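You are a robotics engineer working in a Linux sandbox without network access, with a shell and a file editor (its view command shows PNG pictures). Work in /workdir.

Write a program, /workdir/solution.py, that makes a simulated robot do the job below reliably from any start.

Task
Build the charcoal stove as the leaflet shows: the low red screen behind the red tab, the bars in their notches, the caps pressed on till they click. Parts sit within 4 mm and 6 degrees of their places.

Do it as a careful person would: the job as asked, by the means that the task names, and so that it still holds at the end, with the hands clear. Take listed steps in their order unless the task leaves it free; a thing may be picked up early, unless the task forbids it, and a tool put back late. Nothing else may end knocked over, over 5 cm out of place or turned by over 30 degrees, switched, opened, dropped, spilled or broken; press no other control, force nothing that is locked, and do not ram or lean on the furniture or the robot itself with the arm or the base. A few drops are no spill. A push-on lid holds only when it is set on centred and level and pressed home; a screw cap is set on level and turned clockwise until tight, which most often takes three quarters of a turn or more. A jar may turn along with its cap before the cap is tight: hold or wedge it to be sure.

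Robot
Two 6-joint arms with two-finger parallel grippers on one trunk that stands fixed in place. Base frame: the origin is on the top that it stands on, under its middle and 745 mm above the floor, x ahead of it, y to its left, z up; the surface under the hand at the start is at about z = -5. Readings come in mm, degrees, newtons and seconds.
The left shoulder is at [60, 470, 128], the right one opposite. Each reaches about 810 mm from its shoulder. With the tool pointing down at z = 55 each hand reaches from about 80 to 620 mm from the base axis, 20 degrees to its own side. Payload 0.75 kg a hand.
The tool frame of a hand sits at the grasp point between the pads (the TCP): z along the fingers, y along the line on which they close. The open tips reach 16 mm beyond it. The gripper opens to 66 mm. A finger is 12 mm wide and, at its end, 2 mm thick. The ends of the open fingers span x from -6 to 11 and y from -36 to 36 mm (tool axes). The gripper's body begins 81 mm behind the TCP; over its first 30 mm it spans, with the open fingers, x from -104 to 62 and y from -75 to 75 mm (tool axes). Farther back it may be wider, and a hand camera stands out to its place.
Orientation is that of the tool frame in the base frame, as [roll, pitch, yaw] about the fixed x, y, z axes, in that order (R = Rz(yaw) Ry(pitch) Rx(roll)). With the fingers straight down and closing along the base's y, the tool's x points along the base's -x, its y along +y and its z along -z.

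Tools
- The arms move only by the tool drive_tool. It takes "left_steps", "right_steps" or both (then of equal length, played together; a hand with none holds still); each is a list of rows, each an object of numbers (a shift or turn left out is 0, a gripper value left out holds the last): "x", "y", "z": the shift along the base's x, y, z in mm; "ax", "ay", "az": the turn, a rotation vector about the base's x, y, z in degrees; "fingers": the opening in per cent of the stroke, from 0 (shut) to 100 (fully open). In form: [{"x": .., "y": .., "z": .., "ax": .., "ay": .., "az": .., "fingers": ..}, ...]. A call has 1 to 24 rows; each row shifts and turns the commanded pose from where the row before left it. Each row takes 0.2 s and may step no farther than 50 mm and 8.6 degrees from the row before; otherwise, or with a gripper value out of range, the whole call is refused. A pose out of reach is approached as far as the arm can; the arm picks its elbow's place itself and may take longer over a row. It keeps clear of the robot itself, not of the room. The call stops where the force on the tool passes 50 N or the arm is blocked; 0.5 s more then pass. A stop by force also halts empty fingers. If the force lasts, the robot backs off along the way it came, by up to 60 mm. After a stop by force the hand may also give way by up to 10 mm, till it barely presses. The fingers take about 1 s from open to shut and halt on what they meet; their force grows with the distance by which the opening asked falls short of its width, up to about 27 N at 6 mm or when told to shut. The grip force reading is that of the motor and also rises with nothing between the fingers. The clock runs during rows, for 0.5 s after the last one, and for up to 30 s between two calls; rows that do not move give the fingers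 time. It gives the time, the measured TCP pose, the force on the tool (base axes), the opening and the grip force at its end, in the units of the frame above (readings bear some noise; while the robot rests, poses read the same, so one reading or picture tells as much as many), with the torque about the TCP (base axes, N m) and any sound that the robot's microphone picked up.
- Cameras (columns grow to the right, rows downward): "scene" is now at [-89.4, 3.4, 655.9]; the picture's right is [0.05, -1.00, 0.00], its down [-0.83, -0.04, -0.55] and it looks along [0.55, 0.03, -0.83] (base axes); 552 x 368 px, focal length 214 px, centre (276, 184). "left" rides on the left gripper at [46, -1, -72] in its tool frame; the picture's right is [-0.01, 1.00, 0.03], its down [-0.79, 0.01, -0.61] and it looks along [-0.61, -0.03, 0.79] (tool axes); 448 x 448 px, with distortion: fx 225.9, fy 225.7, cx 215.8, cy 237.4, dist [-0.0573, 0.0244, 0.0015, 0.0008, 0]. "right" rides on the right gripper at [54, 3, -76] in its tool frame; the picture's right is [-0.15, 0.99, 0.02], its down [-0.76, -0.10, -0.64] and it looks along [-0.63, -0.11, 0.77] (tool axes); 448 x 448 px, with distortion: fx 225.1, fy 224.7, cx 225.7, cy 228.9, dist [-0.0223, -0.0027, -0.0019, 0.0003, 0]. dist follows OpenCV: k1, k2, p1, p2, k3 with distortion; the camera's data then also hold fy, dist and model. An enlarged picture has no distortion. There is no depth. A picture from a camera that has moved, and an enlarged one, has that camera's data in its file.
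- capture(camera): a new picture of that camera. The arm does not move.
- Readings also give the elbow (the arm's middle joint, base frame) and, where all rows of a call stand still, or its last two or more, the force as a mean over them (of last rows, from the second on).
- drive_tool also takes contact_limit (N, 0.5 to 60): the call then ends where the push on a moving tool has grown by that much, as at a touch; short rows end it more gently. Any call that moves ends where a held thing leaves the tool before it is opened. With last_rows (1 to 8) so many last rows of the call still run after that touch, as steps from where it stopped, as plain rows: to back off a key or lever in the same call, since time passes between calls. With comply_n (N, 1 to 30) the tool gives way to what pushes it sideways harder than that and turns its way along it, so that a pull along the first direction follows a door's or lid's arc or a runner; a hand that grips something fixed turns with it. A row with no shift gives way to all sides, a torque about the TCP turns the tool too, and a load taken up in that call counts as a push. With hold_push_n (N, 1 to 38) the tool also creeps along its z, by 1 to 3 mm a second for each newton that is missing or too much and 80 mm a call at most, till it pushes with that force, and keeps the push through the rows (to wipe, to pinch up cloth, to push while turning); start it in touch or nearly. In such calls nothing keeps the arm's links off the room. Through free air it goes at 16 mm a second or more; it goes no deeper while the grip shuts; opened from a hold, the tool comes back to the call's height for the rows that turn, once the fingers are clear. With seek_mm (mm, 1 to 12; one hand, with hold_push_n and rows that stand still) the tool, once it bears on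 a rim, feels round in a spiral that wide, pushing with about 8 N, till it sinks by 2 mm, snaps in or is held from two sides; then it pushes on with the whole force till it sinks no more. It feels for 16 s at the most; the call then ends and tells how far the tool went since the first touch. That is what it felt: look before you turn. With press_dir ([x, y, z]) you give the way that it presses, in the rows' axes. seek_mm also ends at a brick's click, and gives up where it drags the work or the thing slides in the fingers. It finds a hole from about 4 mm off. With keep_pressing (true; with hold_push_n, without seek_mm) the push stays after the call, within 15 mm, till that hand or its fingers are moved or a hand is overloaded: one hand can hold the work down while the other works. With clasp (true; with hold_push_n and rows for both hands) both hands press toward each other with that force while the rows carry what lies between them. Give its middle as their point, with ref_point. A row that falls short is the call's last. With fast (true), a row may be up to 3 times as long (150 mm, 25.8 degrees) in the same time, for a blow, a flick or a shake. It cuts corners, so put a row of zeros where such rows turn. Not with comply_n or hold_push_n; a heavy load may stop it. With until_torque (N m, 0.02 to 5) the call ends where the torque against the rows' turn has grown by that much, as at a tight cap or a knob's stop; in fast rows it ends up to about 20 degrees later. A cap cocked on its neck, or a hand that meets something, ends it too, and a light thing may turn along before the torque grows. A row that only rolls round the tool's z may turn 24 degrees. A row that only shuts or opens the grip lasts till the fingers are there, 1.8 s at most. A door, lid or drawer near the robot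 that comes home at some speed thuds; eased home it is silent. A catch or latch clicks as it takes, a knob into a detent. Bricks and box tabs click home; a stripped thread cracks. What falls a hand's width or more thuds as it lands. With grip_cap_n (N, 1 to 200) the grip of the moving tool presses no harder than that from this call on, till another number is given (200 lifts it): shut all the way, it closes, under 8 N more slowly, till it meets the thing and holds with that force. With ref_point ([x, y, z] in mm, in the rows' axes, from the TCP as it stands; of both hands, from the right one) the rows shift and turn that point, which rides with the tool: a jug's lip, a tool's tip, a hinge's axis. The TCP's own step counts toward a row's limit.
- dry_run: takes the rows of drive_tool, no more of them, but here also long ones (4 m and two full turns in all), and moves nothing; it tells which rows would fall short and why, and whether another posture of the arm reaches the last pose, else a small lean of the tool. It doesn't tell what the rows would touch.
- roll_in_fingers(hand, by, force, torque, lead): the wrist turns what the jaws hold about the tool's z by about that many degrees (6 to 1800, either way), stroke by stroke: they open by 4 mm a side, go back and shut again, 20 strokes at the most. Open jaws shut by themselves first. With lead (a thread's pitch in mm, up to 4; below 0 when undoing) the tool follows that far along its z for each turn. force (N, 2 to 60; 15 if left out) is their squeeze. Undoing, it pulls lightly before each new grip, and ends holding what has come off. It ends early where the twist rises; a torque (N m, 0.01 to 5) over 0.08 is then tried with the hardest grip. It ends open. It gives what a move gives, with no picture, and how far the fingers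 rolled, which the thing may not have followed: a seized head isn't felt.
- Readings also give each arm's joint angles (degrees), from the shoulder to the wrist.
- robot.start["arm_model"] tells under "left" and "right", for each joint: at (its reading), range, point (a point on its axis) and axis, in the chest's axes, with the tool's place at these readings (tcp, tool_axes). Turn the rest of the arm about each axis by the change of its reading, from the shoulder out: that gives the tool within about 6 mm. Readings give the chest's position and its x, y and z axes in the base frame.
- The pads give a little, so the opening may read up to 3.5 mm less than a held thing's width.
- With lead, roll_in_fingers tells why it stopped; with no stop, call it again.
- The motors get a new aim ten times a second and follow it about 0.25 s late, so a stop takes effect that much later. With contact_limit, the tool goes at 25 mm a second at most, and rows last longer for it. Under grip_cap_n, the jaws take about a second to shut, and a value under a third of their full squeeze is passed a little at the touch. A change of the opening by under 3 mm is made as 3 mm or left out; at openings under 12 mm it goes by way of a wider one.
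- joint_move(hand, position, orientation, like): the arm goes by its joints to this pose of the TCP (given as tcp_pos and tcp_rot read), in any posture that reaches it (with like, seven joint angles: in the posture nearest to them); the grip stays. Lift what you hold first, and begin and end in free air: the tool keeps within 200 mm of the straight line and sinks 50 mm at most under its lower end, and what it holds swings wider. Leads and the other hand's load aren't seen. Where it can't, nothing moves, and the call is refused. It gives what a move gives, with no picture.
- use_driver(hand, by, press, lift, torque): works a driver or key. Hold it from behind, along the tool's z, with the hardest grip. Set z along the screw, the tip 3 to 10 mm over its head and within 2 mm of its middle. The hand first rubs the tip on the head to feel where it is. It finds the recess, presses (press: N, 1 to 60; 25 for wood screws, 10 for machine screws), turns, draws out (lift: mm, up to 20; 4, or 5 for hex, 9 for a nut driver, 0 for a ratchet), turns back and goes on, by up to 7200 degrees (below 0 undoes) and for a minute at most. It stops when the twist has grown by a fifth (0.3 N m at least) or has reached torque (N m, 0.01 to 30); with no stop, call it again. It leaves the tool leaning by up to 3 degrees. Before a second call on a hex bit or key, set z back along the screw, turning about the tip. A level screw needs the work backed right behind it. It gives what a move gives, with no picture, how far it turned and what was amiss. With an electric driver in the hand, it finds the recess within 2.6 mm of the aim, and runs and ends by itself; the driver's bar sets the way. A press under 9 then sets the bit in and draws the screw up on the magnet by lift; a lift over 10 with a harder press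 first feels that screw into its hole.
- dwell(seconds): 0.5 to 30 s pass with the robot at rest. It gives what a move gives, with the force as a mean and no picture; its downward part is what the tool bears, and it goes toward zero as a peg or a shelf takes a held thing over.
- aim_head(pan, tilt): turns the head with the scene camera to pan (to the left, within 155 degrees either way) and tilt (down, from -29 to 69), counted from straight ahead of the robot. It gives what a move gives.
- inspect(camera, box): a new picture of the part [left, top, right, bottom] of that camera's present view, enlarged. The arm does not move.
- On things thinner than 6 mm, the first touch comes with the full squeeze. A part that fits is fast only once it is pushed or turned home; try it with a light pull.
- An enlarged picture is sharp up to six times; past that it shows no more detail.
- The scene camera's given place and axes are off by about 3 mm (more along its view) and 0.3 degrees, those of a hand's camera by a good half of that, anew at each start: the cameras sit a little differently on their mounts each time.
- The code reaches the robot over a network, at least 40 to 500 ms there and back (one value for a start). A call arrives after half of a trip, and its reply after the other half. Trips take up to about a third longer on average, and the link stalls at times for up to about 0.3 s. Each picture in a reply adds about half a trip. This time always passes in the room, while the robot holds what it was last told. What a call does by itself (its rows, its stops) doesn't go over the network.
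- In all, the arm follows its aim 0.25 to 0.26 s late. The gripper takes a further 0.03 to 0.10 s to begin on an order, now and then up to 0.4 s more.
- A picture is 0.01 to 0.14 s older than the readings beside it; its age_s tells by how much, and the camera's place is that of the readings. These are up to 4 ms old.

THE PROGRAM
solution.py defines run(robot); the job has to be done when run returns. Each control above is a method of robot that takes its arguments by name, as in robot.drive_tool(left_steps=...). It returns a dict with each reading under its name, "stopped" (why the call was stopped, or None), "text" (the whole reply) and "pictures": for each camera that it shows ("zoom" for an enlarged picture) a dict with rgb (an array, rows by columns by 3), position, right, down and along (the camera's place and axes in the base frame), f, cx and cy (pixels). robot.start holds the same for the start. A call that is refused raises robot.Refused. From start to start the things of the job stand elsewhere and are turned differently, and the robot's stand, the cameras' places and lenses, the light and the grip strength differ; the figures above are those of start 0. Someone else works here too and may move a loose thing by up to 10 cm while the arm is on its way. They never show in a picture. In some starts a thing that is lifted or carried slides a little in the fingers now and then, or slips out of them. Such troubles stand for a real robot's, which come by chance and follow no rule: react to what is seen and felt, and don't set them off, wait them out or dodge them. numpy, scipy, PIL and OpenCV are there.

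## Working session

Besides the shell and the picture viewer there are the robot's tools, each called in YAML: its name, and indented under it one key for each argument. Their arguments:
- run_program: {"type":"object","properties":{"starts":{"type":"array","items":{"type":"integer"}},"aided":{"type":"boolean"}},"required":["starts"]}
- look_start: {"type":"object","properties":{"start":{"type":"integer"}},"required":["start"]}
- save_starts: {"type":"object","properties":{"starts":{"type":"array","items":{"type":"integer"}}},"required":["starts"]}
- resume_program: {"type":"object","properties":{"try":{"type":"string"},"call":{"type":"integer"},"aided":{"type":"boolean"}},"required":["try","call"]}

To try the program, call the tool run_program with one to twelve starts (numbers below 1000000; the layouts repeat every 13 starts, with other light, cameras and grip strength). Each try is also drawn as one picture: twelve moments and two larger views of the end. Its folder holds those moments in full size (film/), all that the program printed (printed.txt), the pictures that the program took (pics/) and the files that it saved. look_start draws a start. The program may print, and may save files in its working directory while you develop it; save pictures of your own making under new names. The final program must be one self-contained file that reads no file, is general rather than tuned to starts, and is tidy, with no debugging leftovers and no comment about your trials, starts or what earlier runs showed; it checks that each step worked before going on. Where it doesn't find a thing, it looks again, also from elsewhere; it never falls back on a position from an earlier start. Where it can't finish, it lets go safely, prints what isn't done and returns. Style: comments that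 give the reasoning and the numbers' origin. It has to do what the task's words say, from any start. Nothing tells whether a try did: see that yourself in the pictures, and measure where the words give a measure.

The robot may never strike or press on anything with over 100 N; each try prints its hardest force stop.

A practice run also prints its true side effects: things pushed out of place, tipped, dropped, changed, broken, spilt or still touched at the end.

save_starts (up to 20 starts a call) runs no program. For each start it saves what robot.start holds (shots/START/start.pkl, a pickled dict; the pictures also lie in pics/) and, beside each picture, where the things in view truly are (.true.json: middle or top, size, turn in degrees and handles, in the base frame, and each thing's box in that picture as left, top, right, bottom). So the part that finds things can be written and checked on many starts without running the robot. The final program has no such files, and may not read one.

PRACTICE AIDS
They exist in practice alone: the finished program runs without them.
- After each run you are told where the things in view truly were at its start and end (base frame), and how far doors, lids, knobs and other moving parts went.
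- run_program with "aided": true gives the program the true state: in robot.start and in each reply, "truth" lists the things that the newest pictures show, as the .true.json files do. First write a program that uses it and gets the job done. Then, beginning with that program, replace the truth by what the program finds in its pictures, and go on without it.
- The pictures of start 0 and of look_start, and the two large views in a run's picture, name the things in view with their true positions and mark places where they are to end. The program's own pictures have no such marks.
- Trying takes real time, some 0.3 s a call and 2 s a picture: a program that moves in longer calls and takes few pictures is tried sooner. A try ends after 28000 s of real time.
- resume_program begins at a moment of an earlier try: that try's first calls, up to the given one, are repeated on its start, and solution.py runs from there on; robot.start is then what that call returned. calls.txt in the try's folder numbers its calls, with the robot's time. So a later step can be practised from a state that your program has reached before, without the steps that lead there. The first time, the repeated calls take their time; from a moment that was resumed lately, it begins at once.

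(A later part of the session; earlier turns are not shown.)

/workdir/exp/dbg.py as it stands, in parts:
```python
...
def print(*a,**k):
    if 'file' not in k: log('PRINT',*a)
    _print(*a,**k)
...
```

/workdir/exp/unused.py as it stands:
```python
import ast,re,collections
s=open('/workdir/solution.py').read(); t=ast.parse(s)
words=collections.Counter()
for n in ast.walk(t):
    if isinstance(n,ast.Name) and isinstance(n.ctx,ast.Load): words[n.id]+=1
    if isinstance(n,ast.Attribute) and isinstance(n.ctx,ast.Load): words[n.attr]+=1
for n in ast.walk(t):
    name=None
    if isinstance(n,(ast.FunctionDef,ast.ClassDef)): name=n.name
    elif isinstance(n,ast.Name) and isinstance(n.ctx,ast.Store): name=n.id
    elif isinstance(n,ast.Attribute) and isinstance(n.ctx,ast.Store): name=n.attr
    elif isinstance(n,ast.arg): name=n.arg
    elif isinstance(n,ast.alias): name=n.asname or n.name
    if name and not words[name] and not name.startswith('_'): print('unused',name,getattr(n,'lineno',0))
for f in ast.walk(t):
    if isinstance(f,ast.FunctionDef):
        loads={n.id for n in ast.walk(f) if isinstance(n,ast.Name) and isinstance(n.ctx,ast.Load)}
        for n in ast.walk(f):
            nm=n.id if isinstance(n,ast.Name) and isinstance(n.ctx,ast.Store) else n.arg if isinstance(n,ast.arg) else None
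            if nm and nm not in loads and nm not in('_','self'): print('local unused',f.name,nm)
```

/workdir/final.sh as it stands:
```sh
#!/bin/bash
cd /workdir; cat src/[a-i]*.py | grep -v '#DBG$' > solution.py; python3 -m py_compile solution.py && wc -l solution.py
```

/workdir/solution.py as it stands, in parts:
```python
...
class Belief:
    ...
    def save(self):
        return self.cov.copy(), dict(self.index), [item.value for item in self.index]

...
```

```bash
cd /workdir && ./final.sh && python3 exp/unused.py; awk 'length>140' solution.py | wc -l; grep -n "log(\|debug_\|DBG\|open(\|truth" solution.py; md5sum solution.py; cp solution.py final_v8.py; rm -rf runs/036_*/pics runs/036_*/record.pkl
```

```text
2100 solution.py
unused run 2089
0
720:        self.tones = np.log(rgb.astype(np.float32) + 25)  # contrast counts alike in light and shade
2a72f1a3e323955e6c20be0b01be83eb  solution.py
```

```bash
cd /workdir && sed -n 1,60p solution.py; grep -n "#\|\"\"\"" src/[abcef]*.py | grep -v "DBG\|# ----" | cut -d: -f3- | cut -c1-170 | sed -n 8,200p
```

```text
"""Builds the charcoal stove: grates, posts, screens, bars and caps, in the leaflet's order.

The parts fit within a millimetre, but the arms read their poses several
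millimetres and degrees wrong. So edge models of the parts are matched with the
pictures of all three cameras, which corrects arms, cameras and parts together.
Each part is looked at before it is gripped, in the hand, on its way in and after
it is let go. After any setback the program looks where everything is now and
plans on from there.
"""
import collections
import contextlib
import functools
import itertools
import re

import cv2
import numpy as np
from scipy import ndimage
from scipy.spatial import ConvexHull
from scipy.spatial.transform import Rotation

# ----------------------------------------------------------------------------
# Poses: 4 x 4 matrices, lengths in mm, angles in degrees
# ----------------------------------------------------------------------------
X, Y, Z = np.eye(3)
DEG = np.pi / 180


def unit(v):
    v = np.asarray(v, float)
    return v / np.maximum(np.linalg.norm(v, axis=-1, keepdims=True), 1e-9)


def norm(v):
    return float(np.linalg.norm(v))


def turn(rotvec):
    return cv2.Rodrigues(np.asarray(rotvec, float) * DEG)[0]


def rotvec(R):
    return Rotation.from_matrix(R[:3, :3]).as_rotvec() / DEG


def pose(p=(0, 0, 0), R=np.eye(3)):
    T = np.eye(4)
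    T[:3, :3], T[:3, 3] = R, p
    return T


def flat_pose(x, y, z, yaw=0.0):
    return pose((x, y, z), turn(Z * yaw))


def inv(T):
    return pose(-T[:3, :3].T @ T[:3, 3], T[:3, :3].T)


def apply(T, points):
    """Points over the surface of a solid with eight corners."""
    """Distance of each point from the nearest box, below zero inside one."""
    """Which points are hidden from the eye by the boxes, these grown by so much."""
    """Which points are hidden from the eye by the convex solid with these face planes, grown by so much."""
# The kit. Its measures were taken from enlarged pictures; the kit's size
# varies, so all of them are multiplied by one scale that is found at run time.
PITCH = 100.0  # from the base's middle to a socket, along either side
PLATE_TOP = 18.0  # the base's plate above the table
BOARD_TOP, RAIL_TOP, RACK_FLOOR = 10.0, 18.0, 12.0  # where the loose parts rest
HOLDERS = (93.0, 31.0, -31.0, -93.0)  # the posts' places across their board
EDGE_STEP = 1.5  # spacing of the points that stand for an edge
    """Points along an edge.
    """
    """Edge points of an anticlockwise outline drawn out from low to high."""
    """Edge points of a profile of (radius, height) turned round z, from below. Its first bends are sharp, the rest smooth."""
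    """Four walls round an opening with these half widths."""
    """A part's model. The origin is the middle of its underside, x runs along it.
    """
        self.rests = [turn(rotation) for rotation in (0 * X, *topples)]  # the ways in which it can lie
        for a, b in ((1, -1), (-1, 1)):  # where two boxes lie flush there is no edge
        # Shuffled, so that any leading share of the points covers the whole shape.
        self.bulk = np.array(bulk or [self.bounds])  # what a hand must keep clear of
        """The edge points that often show, and that the shape itself seldom hides."""
        """Which edge points face an eye at this place."""
    """The base's origin is on top of its plate; the red tab is on its -x side."""
    """The board on which posts, caps and bars wait; its origin is under the middle of the row of posts."""
    pin = lathe([(4, POST_TOP), (4, PIN_TOP - 1.5)])  # of the polished pin only the sides show
    edges = lathe([(4, 0), (4.3, 0), (13, 0), (13, 13), (9.7, 14.5), (6.5, 15.4), (3, 15.9)], sharp=3)  # hole, rims, dome
    # At the table a hand can pitch through 76 degrees only. Let go at 104 degrees a cap tips onto its side, at 38 upright.
# The leaflet is about A3, at a scale of its own; its bulk includes the prop behind it.
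# What is not known exactly: one Kalman filter holds the cameras' and joints'
# errors, the kit's scale and the pose of every part
    """A vector or a pose under estimation."""
    """A part. Its value is its pose in its parent: the base, a hand, or None for the room."""
        """How the pose follows each unknown that it hangs on."""
        """Forget what was learnt of the item; it is now known to within sd."""
        """Add doubt. For a pose, about is the frame on it whose shifts and turns sd means."""
        """Allow for a small shift, which is hardest to notice along the part's length."""
        """Columns: changes of the whole state, of unit likelihood, that span the doubt in items."""
# Sight: the models' edges are matched with the pictures' edges
DIRECTIONS = 12  # edge directions that the coarse search tells apart
# The kit's colours: hue, its tolerance, and the least strength.
    """For each mask, every pixel's distance from it, as bytes that count quarter pixels."""
    """A picture without distortion. It is valid as long as its camera has not moved."""
        self.tones = np.log(rgb.astype(np.float32) + 25)  # contrast counts alike in light and shade
            for solid in solids[:4] if camera is arm.camera else solids:  # its own camera sees the fingers only
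        self.free = cv2.dilate(hidden, np.ones((9, 9)), borderValue=1) == 0  # away from the arms and the picture's rim
        """Where the rays through these pixels meet the level z."""
        """Which points are in the picture and not behind an arm."""
        """For each direction, the distances from the edges that run across it."""
        crest = power > max(6 * np.percentile(power, 40), 0.008 ** 2)  # well above the grain
        """Pixels from each place to the nearest edge that runs across its normal."""
        """For each of the kit's colours, where it shows."""
        # The table is grey and fills most of the middle: it gives white balance and exposure.
        """Along each normal: the offsets of the edges there, and their strengths from 0 to 1."""
        # A crest beside a much stronger one is only the camera's sharpening.
    """The edge points of one thing that one view should show, and how they follow the unknowns."""
        self.lengths = np.linalg.norm(step, axis=1) * EDGE_STEP / share  # pixels of edge that a point stands for
        self.zoom = view.f / np.linalg.norm(self.points - eye, axis=1)  # pixels per mm
        """Pixel shifts per mode: points x 2 x modes."""
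    """Takes pictures and corrects the belief by them."""
        robot.aim_head(pan=12, tilt=58)  # from here it sees all that the arms can reach
        """Where points lie in the camera's whole picture, and that picture's size."""
        """An enlarged picture of these points; beyond six times it would show no more."""
        """The view's edges, without those of these things and of a backdrop."""
        """The edges that will stay when the parts are gone, as directions and rough places in the room."""
        """Lengths in pixels: of the things' edges that the views show in their places, and of all that they should."""
        return hits / max(total, 60.0)  # a few pixels of edge prove nothing
        """The likeliest of many guesses drawn from the belief, refined by drawing round the best."""
        axes, doubt = axes[doubt > 0.4], doubt[doubt > 0.4]  # in pixels
        """Correct the belief so that the things' edges meet the views'.
        """
            # Errors run along an edge: 25 pixels of it count as one measurement,
            # good to half a pixel plus the 0.15 mm by which bevels shift it.
        """Amid much doubt the random search may end in a near miss, so the best of several fits is kept."""
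        """The camera's picture, enlarged piece by piece over these points to about a pixel per mm of table."""
            gain = np.median((plain[inside] + 1) / (rgb[inside] + 1.0), axis=0)  # each piece has its own exposure
# Finding parts whose places are not known at all
WORKTOP = box((-100, 700), (-520, 760), (0, 130))  # where parts are looked for
    """Searches one view: colour proposes places, the model's edges decide."""
        """Scores and poses, best first, for the shape resting so on the table."""
        if yaws is None:  # a step moves the part's ends by about 5 mm
            # Places within one square of 100 mm show nearly the same edges.
                if shape in SCREENS:  # in the rack they hide each other's lower parts
        """The best match for a part that rests so on the table, or None.
        """
        """Which points are clear of the parts of this shape that are known already."""
    """Searches several views at once for a part that may lie anyhow, on anything.
    """
    CELL = 5  # pixels to a cell of the depth map
        """The unexplained edges' pixels; then the known things' depth, the distances from those edges, and each pixel's worth by colour."""
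        # A patch of the right colour that is much larger than the part is something else.
        """Scores of many poses, from so many edge points that may lie off by about this width in pixels."""
        """Random poses, mostly level and low down, that each lay one of the part's edges along an edge in the view."""
        """Likely poses, best first."""
        radii = np.hypot(np.roll(size, 1), np.roll(size, 2)) / 2  # about each axis
            noise *= np.linspace(0, 1.5, brood)[:, None]  # the first of a brood is its parent
        """Whether the part can be there, or a little higher, without passing through the table or a known thing."""
        """The poses that can be fitted to the views, by the length of edge that speaks for them less that against."""
                found.append((2 * hits - total * (1 - 0.04 * part.pose[2, 2]), part.pose))  # in doubt it is upright
        """The part's pose or None. Close-ups confirm it, and tell which way up it is."""
```

run_program:
  starts: [160,161,162,163,164,165,166,167,168,169,170,171]

```text
start 160: the program ran to its end; ended at 1268 s after 781 calls; force stops 0; side effects: none; picture: runs/037_start160/film.png
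truly, at the start (base frame, mm): coal grate middle [360.0, 498.0, 20.0], turned -177.0 degrees; coal grate middle [231.0, 622.0, 20.0], turned 100.0 degrees; low screen middle [474.0, 578.0, 39.0], turned 71.0 degrees; notched screen middle [511.0, 565.0, 63.0], turned -109.0 degrees; notched screen middle [592.0, 538.0, 63.0], turned -109.0 degrees; tall screen middle [552.0, 552.0, 63.0], turned -109.0 degrees; grooved post middle [461.0, 28.0, 78.0], turned 86.0 degrees; grooved post middle [457.0, -38.0, 78.0], turned -179.0 degrees; grooved post middle [453.0, -104.0, 78.0], turned 86.0 degrees; grooved post middle [449.0, -170.0, 78.0], turned 86.0 degrees; pot bar middle [201.0, -55.0, 25.0], turned 86.0 degrees; pot bar middle [251.0, -44.0, 25.0], turned -91.0 degrees; pot bar middle [289.0, -75.0, 25.0], turned 89.0 degrees; post cap middle [387.0, 9.0, 19.0], turned 31.0 degrees; post cap middle [352.0, -43.0, 19.0], turned -141.0 degrees; post cap middle [361.0, -118.0, 19.0], turned 79.0 degrees
truly, at the end (base frame, mm): coal grate middle [367.0, 196.0, 39.0], turned 89.0 degrees; coal grate middle [368.0, 285.0, 39.0], turned 89.0 degrees; low screen middle [262.0, 242.0, 69.0], turned -91.0 degrees; notched screen middle [366.0, 134.0, 93.0], turned -1.0 degrees; notched screen middle [368.0, 349.0, 93.0], turned -1.0 degrees; tall screen middle [475.0, 240.0, 93.0], turned 89.0 degrees; grooved post middle [476.0, 346.0, 87.0], turned 179.0 degrees; grooved post middle [260.0, 135.0, 87.0], turned 179.0 degrees; grooved post middle [262.0, 349.0, 87.0], turned 179.0 degrees; grooved post middle [473.0, 132.0, 87.0], turned 89.0 degrees; pot bar middle [421.0, 240.0, 139.0], turned 89.0 degrees; pot bar middle [368.0, 240.0, 139.0], turned -91.0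 degrees; pot bar middle [315.0, 241.0, 139.0], turned 89.0 degrees; post cap middle [476.0, 346.0, 154.0], turned 60.0 degrees; post cap middle [473.0, 132.0, 154.0], turned -121.0 degrees; post cap middle [262.0, 349.0, 154.0], turned -28.0 degrees
The stove is built.

start 161: the program ran to its end; ended at 1430 s after 889 calls; force stops 0; side effects: none; picture: runs/037_start161/film.png
truly, at the start (base frame, mm): coal grate middle [67.0, 190.0, 18.0], turned -96.0 degrees; coal grate middle [179.0, 331.0, 18.0], turned 90.0 degrees; low screen middle [457.0, 431.0, 36.0], turned 89.0 degrees; notched screen middle [494.0, 430.0, 58.0], turned -91.0 degrees; notched screen middle [534.0, 429.0, 58.0], turned -91.0 degrees; tall screen middle [574.0, 428.0, 58.0], turned -91.0 degrees; grooved post middle [511.0, -82.0, 73.0], turned 102.0 degrees; grooved post middle [524.0, -142.0, 73.0], turned 102.0 degrees; grooved post middle [536.0, -203.0, 73.0], turned 102.0 degrees; grooved post middle [549.0, -264.0, 73.0], turned 102.0 degrees; pot bar middle [300.0, -196.0, 23.0], turned 106.0 degrees; pot bar middle [340.0, -196.0, 23.0], turned 101.0 degrees; pot bar middle [390.0, -208.0, 23.0], turned 97.0 degrees; post cap middle [434.0, -103.0, 17.0], turned 70.0 degrees; post cap middle [425.0, -140.0, 17.0], turned 102.0 degrees; post cap middle [442.0, -229.0, 17.0], turned 63.0 degrees
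truly, at the end (base frame, mm): coal grate middle [375.0, 54.0, 36.0], turned -85.0 degrees; coal grate middle [368.0, 139.0, 36.0], turned 95.0 degrees; low screen middle [272.0, 88.0, 64.0], turned 95.0 degrees; notched screen middle [379.0, -4.0, 86.0], turned -175.0 degrees; notched screen middle [363.0, 196.0, 86.0], turned -175.0 degrees; tall screen middle [470.0, 107.0, 86.0], turned -85.0 degrees; grooved post middle [280.0, -12.0, 81.0], turned -175.0 degrees; grooved post middle [479.0, 6.0, 81.0], turned 95.0 degrees; grooved post middle [263.0, 187.0, 81.0], turned -175.0 degrees; grooved post middle [462.0, 205.0, 81.0], turned 95.0 degrees; pot bar middle [420.0, 101.0, 130.0], turned 95.0 degrees; pot bar middle [370.0, 97.0, 130.0], turned 95.0 degrees; pot bar middle [321.0, 93.0, 130.0], turned 95.0 degrees; post cap middle [479.0, 6.0, 144.0], turned 33.0 degrees; post cap middle [280.0, -12.0, 144.0], turned 137.0 degrees; post cap middle [263.0, 187.0, 144.0], turned 119.0 degrees
The stove is built.

start 162: the program ran to its end; ended at 1551 s after 869 calls; force stops 0; side effects: none; picture: runs/037_start162/film.png
truly, at the start (base frame, mm): coal grate middle [320.0, 417.0, 12.0], turned -101.0 degrees; coal grate middle [333.0, 572.0, 12.0], turned 100.0 degrees; low screen middle [511.0, 494.0, 30.0], turned 79.0 degrees; notched screen middle [549.0, 487.0, 53.0], turned -101.0 degrees; notched screen middle [629.0, 471.0, 53.0], turned -101.0 degrees; tall screen middle [589.0, 479.0, 53.0], turned -101.0 degrees; grooved post middle [423.0, -47.0, 68.0], turned 82.0 degrees; grooved post middle [414.0, -110.0, 68.0], turned 82.0 degrees; grooved post middle [405.0, -173.0, 68.0], turned 82.0 degrees; grooved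 post middle [396.0, -236.0, 68.0], turned 82.0 degrees; pot bar middle [168.0, -106.0, 17.0], turned -98.0 degrees; pot bar middle [219.0, -93.0, 17.0], turned 79.0 degrees; pot bar middle [266.0, -104.0, 17.0], turned 84.0 degrees; post cap middle [348.0, -47.0, 10.0], turned -56.0 degrees; post cap middle [350.0, -96.0, 10.0], turned 152.0 degrees; post cap middle [333.0, -138.0, 10.0], turned 153.0 degrees
truly, at the end (base frame, mm): coal grate middle [384.0, 204.0, 30.0], turned -97.0 degrees; coal grate middle [374.0, 118.0, 30.0], turned 83.0 degrees; low screen middle [277.0, 173.0, 59.0], turned -97.0 degrees; notched screen middle [365.0, 60.0, 82.0], turned -7.0 degrees; notched screen middle [392.0, 264.0, 82.0], turned -7.0 degrees; tall screen middle [481.0, 148.0, 82.0], turned 83.0 degrees; grooved post middle [264.0, 72.0, 76.0], turned 83.0 degrees; grooved post middle [467.0, 47.0, 76.0], turned -8.0 degrees; grooved post middle [290.0, 276.0, 76.0], turned 83.0 degrees; grooved post middle [493.0, 250.0, 76.0], turned 173.0 degrees; pot bar middle [429.0, 154.0, 126.0], turned -97.0 degrees; pot bar middle [379.0, 161.0, 126.0], turned 83.0 degrees; pot bar middle [327.0, 168.0, 126.0], turned 82.0 degrees; post cap middle [467.0, 47.0, 141.0], turned -114.0 degrees; post cap middle [493.0, 250.0, 141.0], turned 89.0 degrees; post cap middle [290.0, 276.0, 141.0], turned -114.0 degrees
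Setback: the cap is not where it was
The stove is built.

start 163: the program ran to its end; ended at 1480 s after 848 calls; force stops 0; side effects: none; picture: runs/037_start163/film.png
truly, at the start (base frame, mm): coal grate middle [13.0, 282.0, 10.0], turned -101.0 degrees; coal grate middle [229.0, 321.0, 10.0], turned -5.0 degrees; low screen middle [332.0, 487.0, 29.0], turned 72.0 degrees; notched screen middle [368.0, 475.0, 52.0], turned -108.0 degrees; notched screen middle [446.0, 449.0, 52.0], turned -108.0 degrees; tall screen middle [407.0, 462.0, 52.0], turned -108.0 degrees; grooved post middle [431.0, -114.0, 66.0], turned 5.0 degrees; grooved post middle [442.0, -176.0, 66.0], turned 100.0 degrees; grooved post middle [453.0, -239.0, 66.0], turned 105.0 degrees; grooved post middle [465.0, -301.0, 66.0], turned 100.0 degrees; pot bar middle [208.0, -251.0, 15.0], turned 100.0 degrees; pot bar middle [257.0, -254.0, 15.0], turned 100.0 degrees; pot bar middle [299.0, -235.0, 15.0], turned 100.0 degrees; post cap middle [363.0, -141.0, 9.0], turned 93.0 degrees; post cap middle [349.0, -196.0, 9.0], turned -152.0 degrees; post cap middle [353.0, -286.0, 9.0], turned -80.0 degrees
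truly, at the end (base frame, mm): coal grate middle [305.0, 49.0, 29.0], turned 106.0 degrees; coal grate middle [283.0, 132.0, 29.0], turned 106.0 degrees; low screen middle [194.0, 63.0, 57.0], turned -75.0 degrees; notched screen middle [321.0, -7.0, 80.0], turned 16.0 degrees; notched screen middle [266.0, 189.0, 80.0], turned -165.0 degrees; tall screen middle [392.0, 118.0, 80.0], turned -74.0 degrees; grooved post middle [222.0, -35.0, 75.0], turned 105.0 degrees; grooved post middle [365.0, 216.0, 75.0], turned 15.0 degrees; grooved post middle [419.0, 19.0, 75.0], turned 105.0 degrees; grooved post middle [167.0, 162.0, 75.0], turned -75.0 degrees; pot bar middle [343.0, 105.0, 125.0], turned -74.0 degrees; pot bar middle [293.0, 91.0, 125.0], turned -75.0 degrees; pot bar middle [244.0, 78.0, 125.0], turned -74.0 degrees; post cap middle [365.0, 216.0, 139.0], turned -62.0 degrees; post cap middle [419.0, 19.0, 139.0], turned 122.0 degrees; post cap middle [167.0, 162.0, 139.0], turned 87.0 degrees
The stove is built.

start 164: the program ran to its end; ended at 1683 s after 982 calls; force stops 0; side effects: none; picture: runs/037_start164/film.png
truly, at the start (base frame, mm): coal grate middle [310.0, 285.0, 18.0], turned -86.0 degrees; coal grate middle [279.0, 465.0, 18.0], turned -21.0 degrees; low screen middle [463.0, 395.0, 37.0], turned 107.0 degrees; notched screen middle [500.0, 406.0, 60.0], turned -73.0 degrees; notched screen middle [579.0, 430.0, 60.0], turned -73.0 degrees; tall screen middle [539.0, 418.0, 60.0], turned -73.0 degrees; grooved post middle [442.0, -118.0, 75.0], turned 92.0 degrees; grooved post middle [444.0, -182.0, 75.0], turned 92.0 degrees; grooved post middle [446.0, -246.0, 75.0], turned 176.0 degrees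; grooved post middle [447.0, -310.0, 75.0], turned 96.0 degrees; pot bar middle [194.0, -244.0, 23.0], turned 96.0 degrees; pot bar middle [240.0, -230.0, 23.0], turned 97.0 degrees; pot bar middle [287.0, -234.0, 23.0], turned 97.0 degrees; post cap middle [381.0, -121.0, 17.0], turned 145.0 degrees; post cap middle [357.0, -160.0, 17.0], turned 103.0 degrees; post cap middle [359.0, -223.0, 17.0], turned 19.0 degrees
truly, at the end (base frame, mm): coal grate middle [363.0, 56.0, 37.0], turned -88.0 degrees; coal grate middle [361.0, 142.0, 37.0], turned -88.0 degrees; low screen middle [257.0, 97.0, 66.0], turned 92.0 degrees; notched screen middle [364.0, -4.0, 89.0], turned -178.0 degrees; notched screen middle [358.0, 203.0, 89.0], turned -178.0 degrees; tall screen middle [465.0, 103.0, 89.0], turned -88.0 degrees; grooved post middle [261.0, -7.0, 83.0], turned 92.0 degrees; grooved post middle [255.0, 200.0, 83.0], turned -178.0 degrees; grooved post middle [467.0, -1.0, 83.0], turned 91.0 degrees; grooved post middle [462.0, 206.0, 83.0], turned -179.0 degrees; pot bar middle [412.0, 99.0, 134.0], turned -89.0 degrees; pot bar middle [309.0, 97.0, 134.0], turned 91.0 degrees; pot bar middle [361.0, 98.0, 134.0], turned 91.0 degrees; post cap middle [261.0, -7.0, 149.0], turned -173.0 degrees; post cap middle [467.0, -1.0, 149.0], turned 13.0 degrees; post cap middle [255.0, 200.0, 149.0], turned 74.0 degrees
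Setback: stopped in row 4 (right hand): the held thing left the tool; the commanded pose is now the measured one
Setback: the bar is not where it was
The stove is built.

start 165: the program ran to its end; ended at 1540 s after 900 calls; force stops 0; side effects: none; picture: runs/037_start165/film.png
truly, at the start (base frame, mm): coal grate middle [336.0, 225.0, 11.0], turned -99.0 degrees; coal grate middle [317.0, 418.0, 11.0], turned 5.0 degrees; low screen middle [468.0, 354.0, 29.0], turned 78.0 degrees; notched screen middle [506.0, 347.0, 52.0], turned -102.0 degrees; notched screen middle [586.0, 330.0, 52.0], turned -102.0 degrees; tall screen middle [546.0, 338.0, 52.0], turned -102.0 degrees; grooved post middle [462.0, -197.0, 67.0], turned 86.0 degrees; grooved post middle [458.0, -260.0, 67.0], turned 2.0 degrees; grooved post middle [455.0, -324.0, 67.0], turned 90.0 degrees; grooved post middle [452.0, -387.0, 67.0], turned 87.0 degrees; pot bar middle [224.0, -281.0, 16.0], turned 88.0 degrees; pot bar middle [275.0, -280.0, 16.0], turned 95.0 degrees; pot bar middle [311.0, -292.0, 16.0], turned 99.0 degrees; post cap middle [381.0, -198.0, 10.0], turned 176.0 degrees; post cap middle [394.0, -249.0, 10.0], turned -133.0 degrees; post cap middle [370.0, -313.0, 10.0], turned 174.0 degrees
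truly, at the end (base frame, mm): coal grate middle [368.0, 66.0, 29.0], turned -91.0 degrees; coal grate middle [369.0, -20.0, 29.0], turned 89.0 degrees; low screen middle [268.0, 24.0, 58.0], turned 90.0 degrees; notched screen middle [368.0, -79.0, 81.0], turned 179.0 degrees; notched screen middle [370.0, 125.0, 81.0], turned 0.0 degrees; tall screen middle [472.0, 21.0, 81.0], turned -90.0 degrees; grooved post middle [266.0, -79.0, 76.0], turned 89.0 degrees; grooved post middle [473.0, 124.0, 76.0], turned 90.0 degrees; grooved post middle [268.0, 126.0, 76.0], turned 180.0 degrees; grooved post middle [471.0, -81.0, 76.0], turned 89.0 degrees; pot bar middle [420.0, 23.0, 126.0], turned -91.0 degrees; pot bar middle [318.0, 23.0, 126.0], turned 89.0 degrees; pot bar middle [369.0, 23.0, 126.0], turned -91.0 degrees; post cap middle [471.0, -81.0, 140.0], turned -165.0 degrees; post cap middle [268.0, 126.0, 140.0], turned -3.0 degrees; post cap middle [266.0, -79.0, 140.0], turned -149.0 degrees
Setback: stopped in row 5 (right hand): the held thing left the tool; the commanded pose is now the measured one
The stove is built.

start 166: the program ran to its end; ended at 1545 s after 911 calls; force stops 0; side effects: none; picture: runs/037_start166/film.png
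truly, at the start (base frame, mm): coal grate middle [252.0, 383.0, 18.0], turned -116.0 degrees; coal grate middle [268.0, 533.0, 18.0], turned 165.0 degrees; low screen middle [442.0, 507.0, 35.0], turned -101.0 degrees; notched screen middle [553.0, 495.0, 56.0], turned -101.0 degrees; notched screen middle [515.0, 502.0, 56.0], turned -101.0 degrees; tall screen middle [478.0, 509.0, 56.0], turned -101.0 degrees; grooved post middle [470.0, -46.0, 70.0], turned 93.0 degrees; grooved post middle [473.0, -105.0, 70.0], turned -87.0 degrees; grooved post middle [476.0, -164.0, 70.0], turned 93.0 degrees; grooved post middle [480.0, -223.0, 70.0], turned 93.0 degrees; pot bar middle [253.0, -156.0, 22.0], turned 93.0 degrees; pot bar middle [290.0, -145.0, 22.0], turned 93.0 degrees; pot bar middle [337.0, -156.0, 22.0], turned 100.0 degrees; post cap middle [426.0, -66.0, 17.0], turned -54.0 degrees; post cap middle [386.0, -116.0, 17.0], turned -148.0 degrees; post cap middle [395.0, -185.0, 17.0], turned 138.0 degrees
truly, at the end (base frame, mm): coal grate middle [373.0, 216.0, 35.0], turned -90.0 degrees; coal grate middle [372.0, 135.0, 35.0], turned 90.0 degrees; low screen middle [277.0, 176.0, 62.0], turned 90.0 degrees; notched screen middle [372.0, 79.0, 83.0], turned 180.0 degrees; notched screen middle [372.0, 271.0, 83.0], turned 0.0 degrees; tall screen middle [468.0, 175.0, 83.0], turned 90.0 degrees; grooved post middle [276.0, 79.0, 78.0], turned 180.0 degrees; grooved post middle [276.0, 271.0, 78.0], turned 0.0 degrees; grooved post middle [467.0, 80.0, 78.0], turned -90.0 degrees; grooved post middle [468.0, 271.0, 78.0], turned -180.0 degrees; pot bar middle [420.0, 175.0, 125.0], turned 90.0 degrees; pot bar middle [325.0, 175.0, 125.0],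 turned 90.0 degrees; pot bar middle [372.0, 175.0, 125.0], turned 90.0 degrees; post cap middle [276.0, 79.0, 138.0], turned -23.0 degrees; post cap middle [468.0, 271.0, 138.0], turned -61.0 degrees; post cap middle [467.0, 80.0, 138.0], turned 179.0 degrees
The stove is built.

start 167: the program ran to its end; ended at 1471 s after 918 calls; force stops 0; side effects: none; picture: runs/037_start167/film.png
truly, at the start (base frame, mm): coal grate middle [108.0, 200.0, 13.0], turned 1.0 degrees; coal grate middle [280.0, 338.0, 13.0], turned 111.0 degrees; low screen middle [472.0, 376.0, 32.0], turned 101.0 degrees; notched screen middle [510.0, 384.0, 55.0], turned -79.0 degrees; notched screen middle [550.0, 392.0, 55.0], turned -79.0 degrees; tall screen middle [591.0, 400.0, 55.0], turned -79.0 degrees; grooved post middle [448.0, -118.0, 70.0], turned 98.0 degrees; grooved post middle [456.0, -182.0, 70.0], turned 9.0 degrees; grooved post middle [465.0, -245.0, 70.0], turned -175.0 degrees; grooved post middle [474.0, -309.0, 70.0], turned 98.0 degrees; pot bar middle [231.0, -238.0, 19.0], turned 100.0 degrees; pot bar middle [260.0, -227.0, 19.0], turned 99.0 degrees; pot bar middle [318.0, -237.0, 19.0], turned 112.0 degrees; post cap middle [378.0, -119.0, 12.0], turned -128.0 degrees; post cap middle [360.0, -211.0, 12.0], turned 26.0 degrees; post cap middle [376.0, -255.0, 12.0], turned -51.0 degrees
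truly, at the end (base frame, mm): coal grate middle [339.0, 130.0, 32.0], turned 91.0 degrees; coal grate middle [341.0, 42.0, 32.0], turned 91.0 degrees; low screen middle [237.0, 85.0, 61.0], turned 90.0 degrees; notched screen middle [340.0, -17.0, 84.0], turned 0.0 degrees; notched screen middle [338.0, 190.0, 84.0], turned 1.0 degrees; tall screen middle [444.0, 87.0, 84.0], turned -89.0 degrees; grooved post middle [237.0, -19.0, 79.0], turned -179.0 degrees; grooved post middle [235.0, 189.0, 79.0], turned -89.0 degrees; grooved post middle [442.0, 190.0, 79.0], turned 1.0 degrees; grooved post middle [444.0, -17.0, 79.0], turned 90.0 degrees; pot bar middle [287.0, 86.0, 129.0], turned -90.0 degrees; pot bar middle [339.0, 86.0, 129.0], turned 90.0 degrees; pot bar middle [391.0, 86.0, 129.0], turned 90.0 degrees; post cap middle [237.0, -19.0, 144.0], turned 83.0 degrees; post cap middle [444.0, -17.0, 144.0], turned 127.0 degrees; post cap middle [235.0, 189.0, 144.0], turned -140.0 degrees
Setback: stopped in row 4 (left hand): the held thing left the tool; the commanded pose is now the measured one
Setback: the notched screen is not where it was
The stove is built.

start 168: the program ran to its end; ended at 2005 s after 978 calls; force stops 0; side effects: none; picture: runs/037_start168/film.png
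truly, at the start (base frame, mm): coal grate middle [258.0, 300.0, 17.0], turned 73.0 degrees; coal grate middle [266.0, 456.0, 17.0], turned -152.0 degrees; low screen middle [431.0, 461.0, 34.0], turned -97.0 degrees; notched screen middle [466.0, 457.0, 55.0], turned -97.0 degrees; notched screen middle [503.0, 452.0, 55.0], turned -97.0 degrees; tall screen middle [540.0, 447.0, 55.0], turned -97.0 degrees; grooved post middle [436.0, -95.0, 69.0], turned -93.0 degrees; grooved post middle [433.0, -153.0, 69.0], turned 87.0 degrees; grooved post middle [429.0, -211.0, 69.0], turned 87.0 degrees; grooved post middle [426.0, -269.0, 69.0], turned 91.0 degrees; pot bar middle [208.0, -170.0, 22.0], turned 87.0 degrees; pot bar middle [256.0, -176.0, 22.0], turned 80.0 degrees; pot bar middle [299.0, -160.0, 22.0], turned -95.0 degrees; post cap middle [363.0, -91.0, 16.0], turned 59.0 degrees; post cap middle [377.0, -132.0, 16.0], turned -105.0 degrees; post cap middle [356.0, -193.0, 16.0], turned -47.0 degrees
truly, at the end (base frame, mm): coal grate middle [386.0, 54.0, 34.0], turned 83.0 degrees; coal grate middle [395.0, 132.0, 34.0], turned -97.0 degrees; low screen middle [297.0, 106.0, 60.0], turned 83.0 degrees; notched screen middle [402.0, 187.0, 81.0], turned 173.0 degrees; notched screen middle [379.0, 0.0, 81.0], turned -7.0 degrees; tall screen middle [484.0, 83.0, 81.0], turned -97.0 degrees; grooved post middle [472.0, -11.0, 76.0], turned -7.0 degrees; grooved post middle [285.0, 12.0, 76.0], turned 83.0 degrees; grooved post middle [309.0, 199.0, 76.0], turned 173.0 degrees; grooved post middle [495.0, 175.0, 76.0], turned 173.0 degrees; pot bar middle [437.0, 86.0, 122.0], turned 83.0 degrees; pot bar middle [391.0, 92.0, 122.0], turned 83.0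 degrees; pot bar middle [343.0, 99.0, 122.0], turned -97.0 degrees; post cap middle [285.0, 12.0, 135.0], turned 93.0 degrees; post cap middle [472.0, -11.0, 135.0], turned 139.0 degrees; post cap middle [495.0, 175.0, 135.0], turned 36.0 degrees
Setback: the bar is not where it was
The stove is built.

start 169: the program ran to its end; ended at 1900 s after 948 calls; force stops 0; side effects: none; picture: runs/037_start169/film.png
truly, at the start (base frame, mm): coal grate middle [310.0, 311.0, 15.0], turned 82.0 degrees; coal grate middle [321.0, 451.0, 15.0], turned 56.0 degrees; low screen middle [478.0, 376.0, 34.0], turned 86.0 degrees; notched screen middle [516.0, 374.0, 57.0], turned -94.0 degrees; notched screen middle [600.0, 367.0, 57.0], turned -94.0 degrees; tall screen middle [558.0, 370.0, 57.0], turned -94.0 degrees; grooved post middle [388.0, -165.0, 72.0], turned 81.0 degrees; grooved post middle [377.0, -229.0, 72.0], turned 81.0 degrees; grooved post middle [367.0, -293.0, 72.0], turned 81.0 degrees; grooved post middle [357.0, -357.0, 72.0], turned -6.0 degrees; pot bar middle [127.0, -221.0, 20.0], turned 81.0 degrees; pot bar middle [170.0, -224.0, 20.0], turned 76.0 degrees; pot bar middle [225.0, -231.0, 20.0], turned 80.0 degrees; post cap middle [313.0, -172.0, 14.0], turned -133.0 degrees; post cap middle [295.0, -235.0, 14.0], turned -114.0 degrees; post cap middle [297.0, -282.0, 14.0], turned 138.0 degrees
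truly, at the end (base frame, mm): coal grate middle [350.0, 41.0, 34.0], turned 88.0 degrees; coal grate middle [353.0, 128.0, 34.0], turned 88.0 degrees; low screen middle [247.0, 87.0, 63.0], turned 88.0 degrees; notched screen middle [347.0, -21.0, 87.0], turned -2.0 degrees; notched screen middle [354.0, 188.0, 87.0], turned 178.0 degrees; tall screen middle [456.0, 80.0, 87.0], turned -92.0 degrees; grooved post middle [243.0, -17.0, 81.0], turned 88.0 degrees; grooved post middle [250.0, 192.0, 81.0], turned 88.0 degrees; grooved post middle [459.0, 185.0, 81.0], turned 88.0 degrees; grooved post middle [452.0, -24.0, 81.0], turned 88.0 degrees; pot bar middle [351.0, 84.0, 132.0], turned -92.0 degrees; pot bar middle [403.0, 83.0, 132.0], turned 88.0 degrees; pot bar middle [298.0, 86.0, 132.0], turned -92.0 degrees; post cap middle [459.0, 185.0, 147.0], turned 145.0 degrees; post cap middle [452.0, -24.0, 147.0], turned 158.0 degrees; post cap middle [250.0, 192.0, 147.0], turned -169.0 degrees
Setback: the grate is not where it was
Setback: stopped in row 8 (right hand): the held thing left the tool; the commanded pose is now the measured one
Setback: stopped in row 5 (left hand): the held thing left the tool; the commanded pose is now the measured one
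The stove is built.

start 170: the program ran to its end; ended at 1455 s after 940 calls; force stops 0; side effects: none; picture: runs/037_start170/film.png
truly, at the start (base frame, mm): coal grate middle [151.0, 332.0, 13.0], turned 96.0 degrees; coal grate middle [280.0, 465.0, 13.0], turned -96.0 degrees; low screen middle [433.0, 465.0, 31.0], turned 73.0 degrees; notched screen middle [547.0, 431.0, 54.0], turned -107.0 degrees; notched screen middle [508.0, 442.0, 54.0], turned -107.0 degrees; tall screen middle [469.0, 454.0, 54.0], turned -107.0 degrees; grooved post middle [377.0, -118.0, 69.0], turned 86.0 degrees; grooved post middle [373.0, -181.0, 69.0], turned 85.0 degrees; grooved post middle [369.0, -244.0, 69.0], turned 86.0 degrees; grooved post middle [365.0, -307.0, 69.0], turned 86.0 degrees; pot bar middle [130.0, -197.0, 18.0], turned 86.0 degrees; pot bar middle [176.0, -200.0, 18.0], turned 96.0 degrees; pot bar middle [235.0, -197.0, 18.0], turned 90.0 degrees; post cap middle [268.0, -139.0, 12.0], turned 48.0 degrees; post cap middle [299.0, -194.0, 12.0], turned 38.0 degrees; post cap middle [277.0, -243.0, 12.0], turned 47.0 degrees
truly, at the end (base frame, mm): coal grate middle [352.0, 141.0, 31.0], turned 93.0 degrees; coal grate middle [358.0, 58.0, 31.0], turned -87.0 degrees; low screen middle [253.0, 94.0, 60.0], turned -87.0 degrees; notched screen middle [349.0, 200.0, 83.0], turned -177.0 degrees; notched screen middle [361.0, -2.0, 83.0], turned 3.0 degrees; tall screen middle [456.0, 104.0, 83.0], turned -87.0 degrees; grooved post middle [461.0, 3.0, 77.0], turned -177.0 degrees; grooved post middle [248.0, 195.0, 77.0], turned -177.0 degrees; grooved post middle [259.0, -7.0, 77.0], turned 93.0 degrees; grooved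 post middle [451.0, 205.0, 77.0], turned -177.0 degrees; pot bar middle [406.0, 101.0, 127.0], turned 93.0 degrees; pot bar middle [355.0, 99.0, 127.0], turned -87.0 degrees; pot bar middle [304.0, 97.0, 127.0], turned -87.0 degrees; post cap middle [451.0, 205.0, 141.0], turned -17.0 degrees; post cap middle [461.0, 3.0, 141.0], turned 131.0 degrees; post cap middle [248.0, 195.0, 141.0], turned -179.0 degrees
Setback: stopped in row 6 (left hand): the held thing left the tool; the commanded pose is now the measured one
Setback: the grate is not where it was
Setback: stopped in row 5 (left hand): the held thing left the tool; the commanded pose is now the measured one
The stove is built.

start 171: the program ran to its end; ended at 1276 s after 768 calls; force stops 0; side effects: none; picture: runs/037_start171/film.png
truly, at the start (base frame, mm): coal grate middle [275.0, 460.0, 15.0], turned 91.0 degrees; coal grate middle [221.0, 632.0, 15.0], turned -77.0 degrees; low screen middle [427.0, 553.0, 34.0], turned 112.0 degrees; notched screen middle [464.0, 567.0, 58.0], turned -68.0 degrees; notched screen middle [503.0, 583.0, 58.0], turned -68.0 degrees; tall screen middle [542.0, 599.0, 58.0], turned -68.0 degrees; grooved post middle [505.0, 47.0, 73.0], turned 178.0 degrees; grooved post middle [505.0, -19.0, 73.0], turned -84.0 degrees; grooved post middle [505.0, -84.0, 73.0], turned 90.0 degrees; grooved post middle [506.0, -150.0, 73.0], turned 90.0 degrees; pot bar middle [253.0, -36.0, 20.0], turned 90.0 degrees; pot bar middle [296.0, -42.0, 20.0], turned 99.0 degrees; pot bar middle [364.0, -27.0, 20.0], turned 96.0 degrees; post cap middle [435.0, 34.0, 14.0], turned -47.0 degrees; post cap middle [440.0, -31.0, 14.0], turned 167.0 degrees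; post cap middle [409.0, -87.0, 14.0], turned 130.0 degrees
truly, at the end (base frame, mm): coal grate middle [364.0, 291.0, 34.0], turned 91.0 degrees; coal grate middle [367.0, 204.0, 34.0], turned -89.0 degrees; low screen middle [259.0, 246.0, 64.0], turned 91.0 degrees; notched screen middle [363.0, 354.0, 88.0], turned -179.0 degrees; notched screen middle [367.0, 142.0, 88.0], turned 1.0 degrees; tall screen middle [470.0, 249.0, 88.0], turned -89.0 degrees; grooved post middle [472.0, 143.0, 82.0], turned 91.0 degrees; grooved post middle [260.0, 140.0, 82.0], turned 1.0 degrees; grooved post middle [258.0, 351.0, 82.0], turned -179.0 degrees; grooved post middle [469.0, 355.0, 82.0], turned -179.0 degrees; pot bar middle [418.0, 248.0, 134.0], turned 91.0 degrees; pot bar middle [365.0, 248.0, 134.0], turned 91.0 degrees; pot bar middle [312.0, 247.0, 134.0], turned 91.0 degrees; post cap middle [469.0, 355.0, 149.0], turned -76.0 degrees; post cap middle [260.0, 140.0, 149.0], turned 159.0 degrees; post cap middle [258.0, 351.0, 149.0], turned -154.0 degrees
The stove is built.
```

```bash
cd /workdir && md5sum solution.py final_v8.py && ls && ls -d */ | head -50; find . -maxdepth 3 -type d -name "*037*" | head -20
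```

```text
2a72f1a3e323955e6c20be0b01be83eb  solution.py
2a72f1a3e323955e6c20be0b01be83eb  final_v8.py
__pycache__
cal
ed.py
exp
final.sh
final_v8.py
lg.sh
m1.png
m2.png
mk.sh
mont.py
pics
pt.sh
runs
shots
solution.py
src
src_v1
src_v2
src_v3
src_v4
src_v5
src_v6
src_v7
src_v8
start0
sv
__pycache__/
cal/
exp/
pics/
runs/
shots/
src/
src_v1/
src_v2/
src_v3/
src_v4/
src_v5/
src_v6/
src_v7/
src_v8/
start0/
sv/
./runs/037_start170
./runs/037_start166
./runs/037_start164
./runs/037_start167
./runs/037_start169
./runs/037_start165
./runs/037_start168
./runs/037_start161
./runs/037_start162
./runs/037_start160
./runs/037_start163
./runs/037_start171
```

```bash
cd /workdir && ls runs/037_start160 runs/037_start160/film; for d in runs/037_start1*; do echo "== $d"; cat $d/printed.txt | head -20; grep -ci "snap\|click" $d/calls.txt; done; head -5 runs/037_start160/calls.txt; cat mont.py
```

```text
runs/037_start160:
calls.txt
film
film.png
pics
printed.txt
solution.py

runs/037_start160/film:
00_0s.png
01_38s.png
02_82s.png
03_134s.png
04_199s.png
05_276s.png
06_442s.png
07_614s.png
08_802s.png
09_946s.png
10_1110s.png
11_1268s.png
== runs/037_start160
The stove is built.
0
== runs/037_start161
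The stove is built.
0
== runs/037_start162
Setback: the cap is not where it was
The stove is built.
0
== runs/037_start163
The stove is built.
0
== runs/037_start164
Setback: stopped in row 4 (right hand): the held thing left the tool; the commanded pose is now the measured one
Setback: the bar is not where it was
The stove is built.
0
== runs/037_start165
Setback: stopped in row 5 (right hand): the held thing left the tool; the commanded pose is now the measured one
The stove is built.
0
== runs/037_start166
The stove is built.
0
== runs/037_start167
Setback: stopped in row 4 (left hand): the held thing left the tool; the commanded pose is now the measured one
Setback: the notched screen is not where it was
The stove is built.
0
== runs/037_start168
Setback: the bar is not where it was
The stove is built.
0
== runs/037_start169
Setback: the grate is not where it was
Setback: stopped in row 8 (right hand): the held thing left the tool; the commanded pose is now the measured one
Setback: stopped in row 5 (left hand): the held thing left the tool; the commanded pose is now the measured one
The stove is built.
0
== runs/037_start170
Setback: stopped in row 6 (left hand): the held thing left the tool; the commanded pose is now the measured one
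Setback: the grate is not where it was
Setback: stopped in row 5 (left hand): the held thing left the tool; the commanded pose is now the measured one
The stove is built.
0
== runs/037_start171
The stove is built.
0
1 1.3 s aim_head
2 1.4 s capture
3 6.2 s drive_tool
4 7.2 s drive_tool
5 12.7 s drive_tool
import sys
from PIL import Image
def mont(files,out,cols=3,scale=1):
    ims=[Image.open(f).convert('RGB') if isinstance(f,str) else Image.fromarray(f) for f in files]
    w=max(i.width for i in ims);h=max(i.height for i in ims)
    W=Image.new('RGB',(w*min(cols,len(ims)),h*((len(ims)+cols-1)//cols)))
    for i,im in enumerate(ims): W.paste(im,(w*(i%cols),h*(i//cols)))
    if scale!=1: W=W.resize((int(W.width*scale),int(W.height*scale)),Image.LANCZOS)
    W.save(out)
if __name__=='__main__':
    mont(sys.argv[4:],sys.argv[1],int(sys.argv[2]),float(sys.argv[3]))
```

View /workdir/runs/037_start169/film.png

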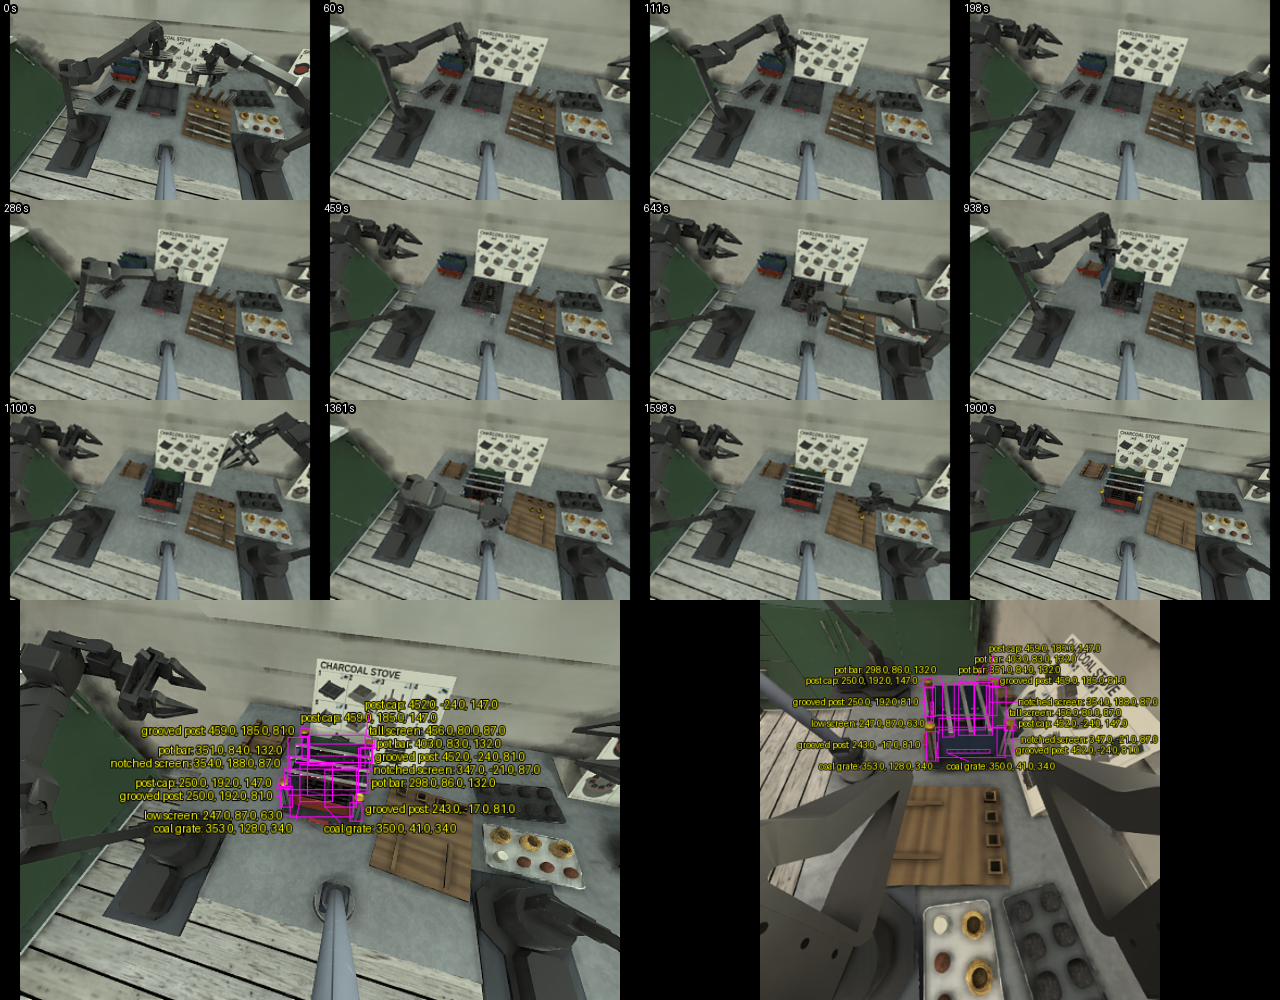

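```bash
cd /workdir && python3 -c "
from PIL import Image
import glob
print(Image.open('runs/037_start169/film.png').size)
print(Image.open(sorted(glob.glob('runs/037_start169/film/*'))[-1]).size)
"; ls runs/037_start169/pics | tail -12
```

```text
(1280, 1000)
(640, 400)
994_zoom.json
994_zoom.png
995_zoom.json
995_zoom.png
996_zoom.json
996_zoom.png
997_zoom.json
997_zoom.png
998_zoom.json
998_zoom.png
999_zoom.json
999_zoom.png
```

```bash
cd /workdir && cat > exp/endcrop.py <<'E'
import glob, numpy as np
from PIL import Image, ImageDraw
ims=[]
for d in sorted(glob.glob('runs/037_start*')):
    f=sorted(glob.glob(d+'/film/*'))[-1]
    im=Image.open(f).convert('RGB')
    c=im.crop((215,95,425,255)).resize((525,400),Image.LANCZOS)
    ImageDraw.Draw(c).text((4,4),d[-3:],fill=(255,255,0))
    ims.append(c)
W=Image.new('RGB',(525*3,400*4))
for i,c in enumerate(ims): W.paste(c,(525*(i%3),400*(i//3)))
W.save('m1.png')
E
python3 exp/endcrop.py; grep -n "snap\|click" solution.py | head -40
```

```text
597:            for sound in re.findall(r"\b(snap|click|pop)", self.reading["text"].partition("heard:")[2]):
1659:    def snap(self, part, seat):
1752:                    self.snap(part, seat)
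1766:        self.clicked = set()  # the seats of the caps that were heard to click
1771:        return [seat for seat in self.seats if not (seat.part or seat in self.clicked or self.shut_in(seat))]
1776:    def unclicked(self):
1777:        return [seat for seat in self.seats if seat.shape is CAP and seat.part and seat not in self.clicked]
1975:        # Sounds are told only for the time of a move, so a click can be missed. Till it clicks, a cap stands over 1 mm proud.
1977:            self.clicked.add(seat)
1983:        forces = range(8, 25 if seat in self.clicked else 65, 5)  # one that clicked as it was set on is only made sure of
1987:        self.mishaps[way] += 3 * (seat not in self.clicked)
1990:        """A cap clicks as it goes home, and pops if it is pulled loose again."""
1992:            self.clicked.discard(seat)
1994:            self.clicked.add(seat)
2017:        elif seen and self.sits(part, place) or place in self.clicked:
2018:            self.snap(part, place)
2063:                unpressed = [seat for seat in self.unclicked() if self.presses[seat] < 4]
2086:        return [seat.name for seat in self.seats if not seat.part] + [f"{seat.name} (no click heard)" for seat in self.unclicked()]
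```

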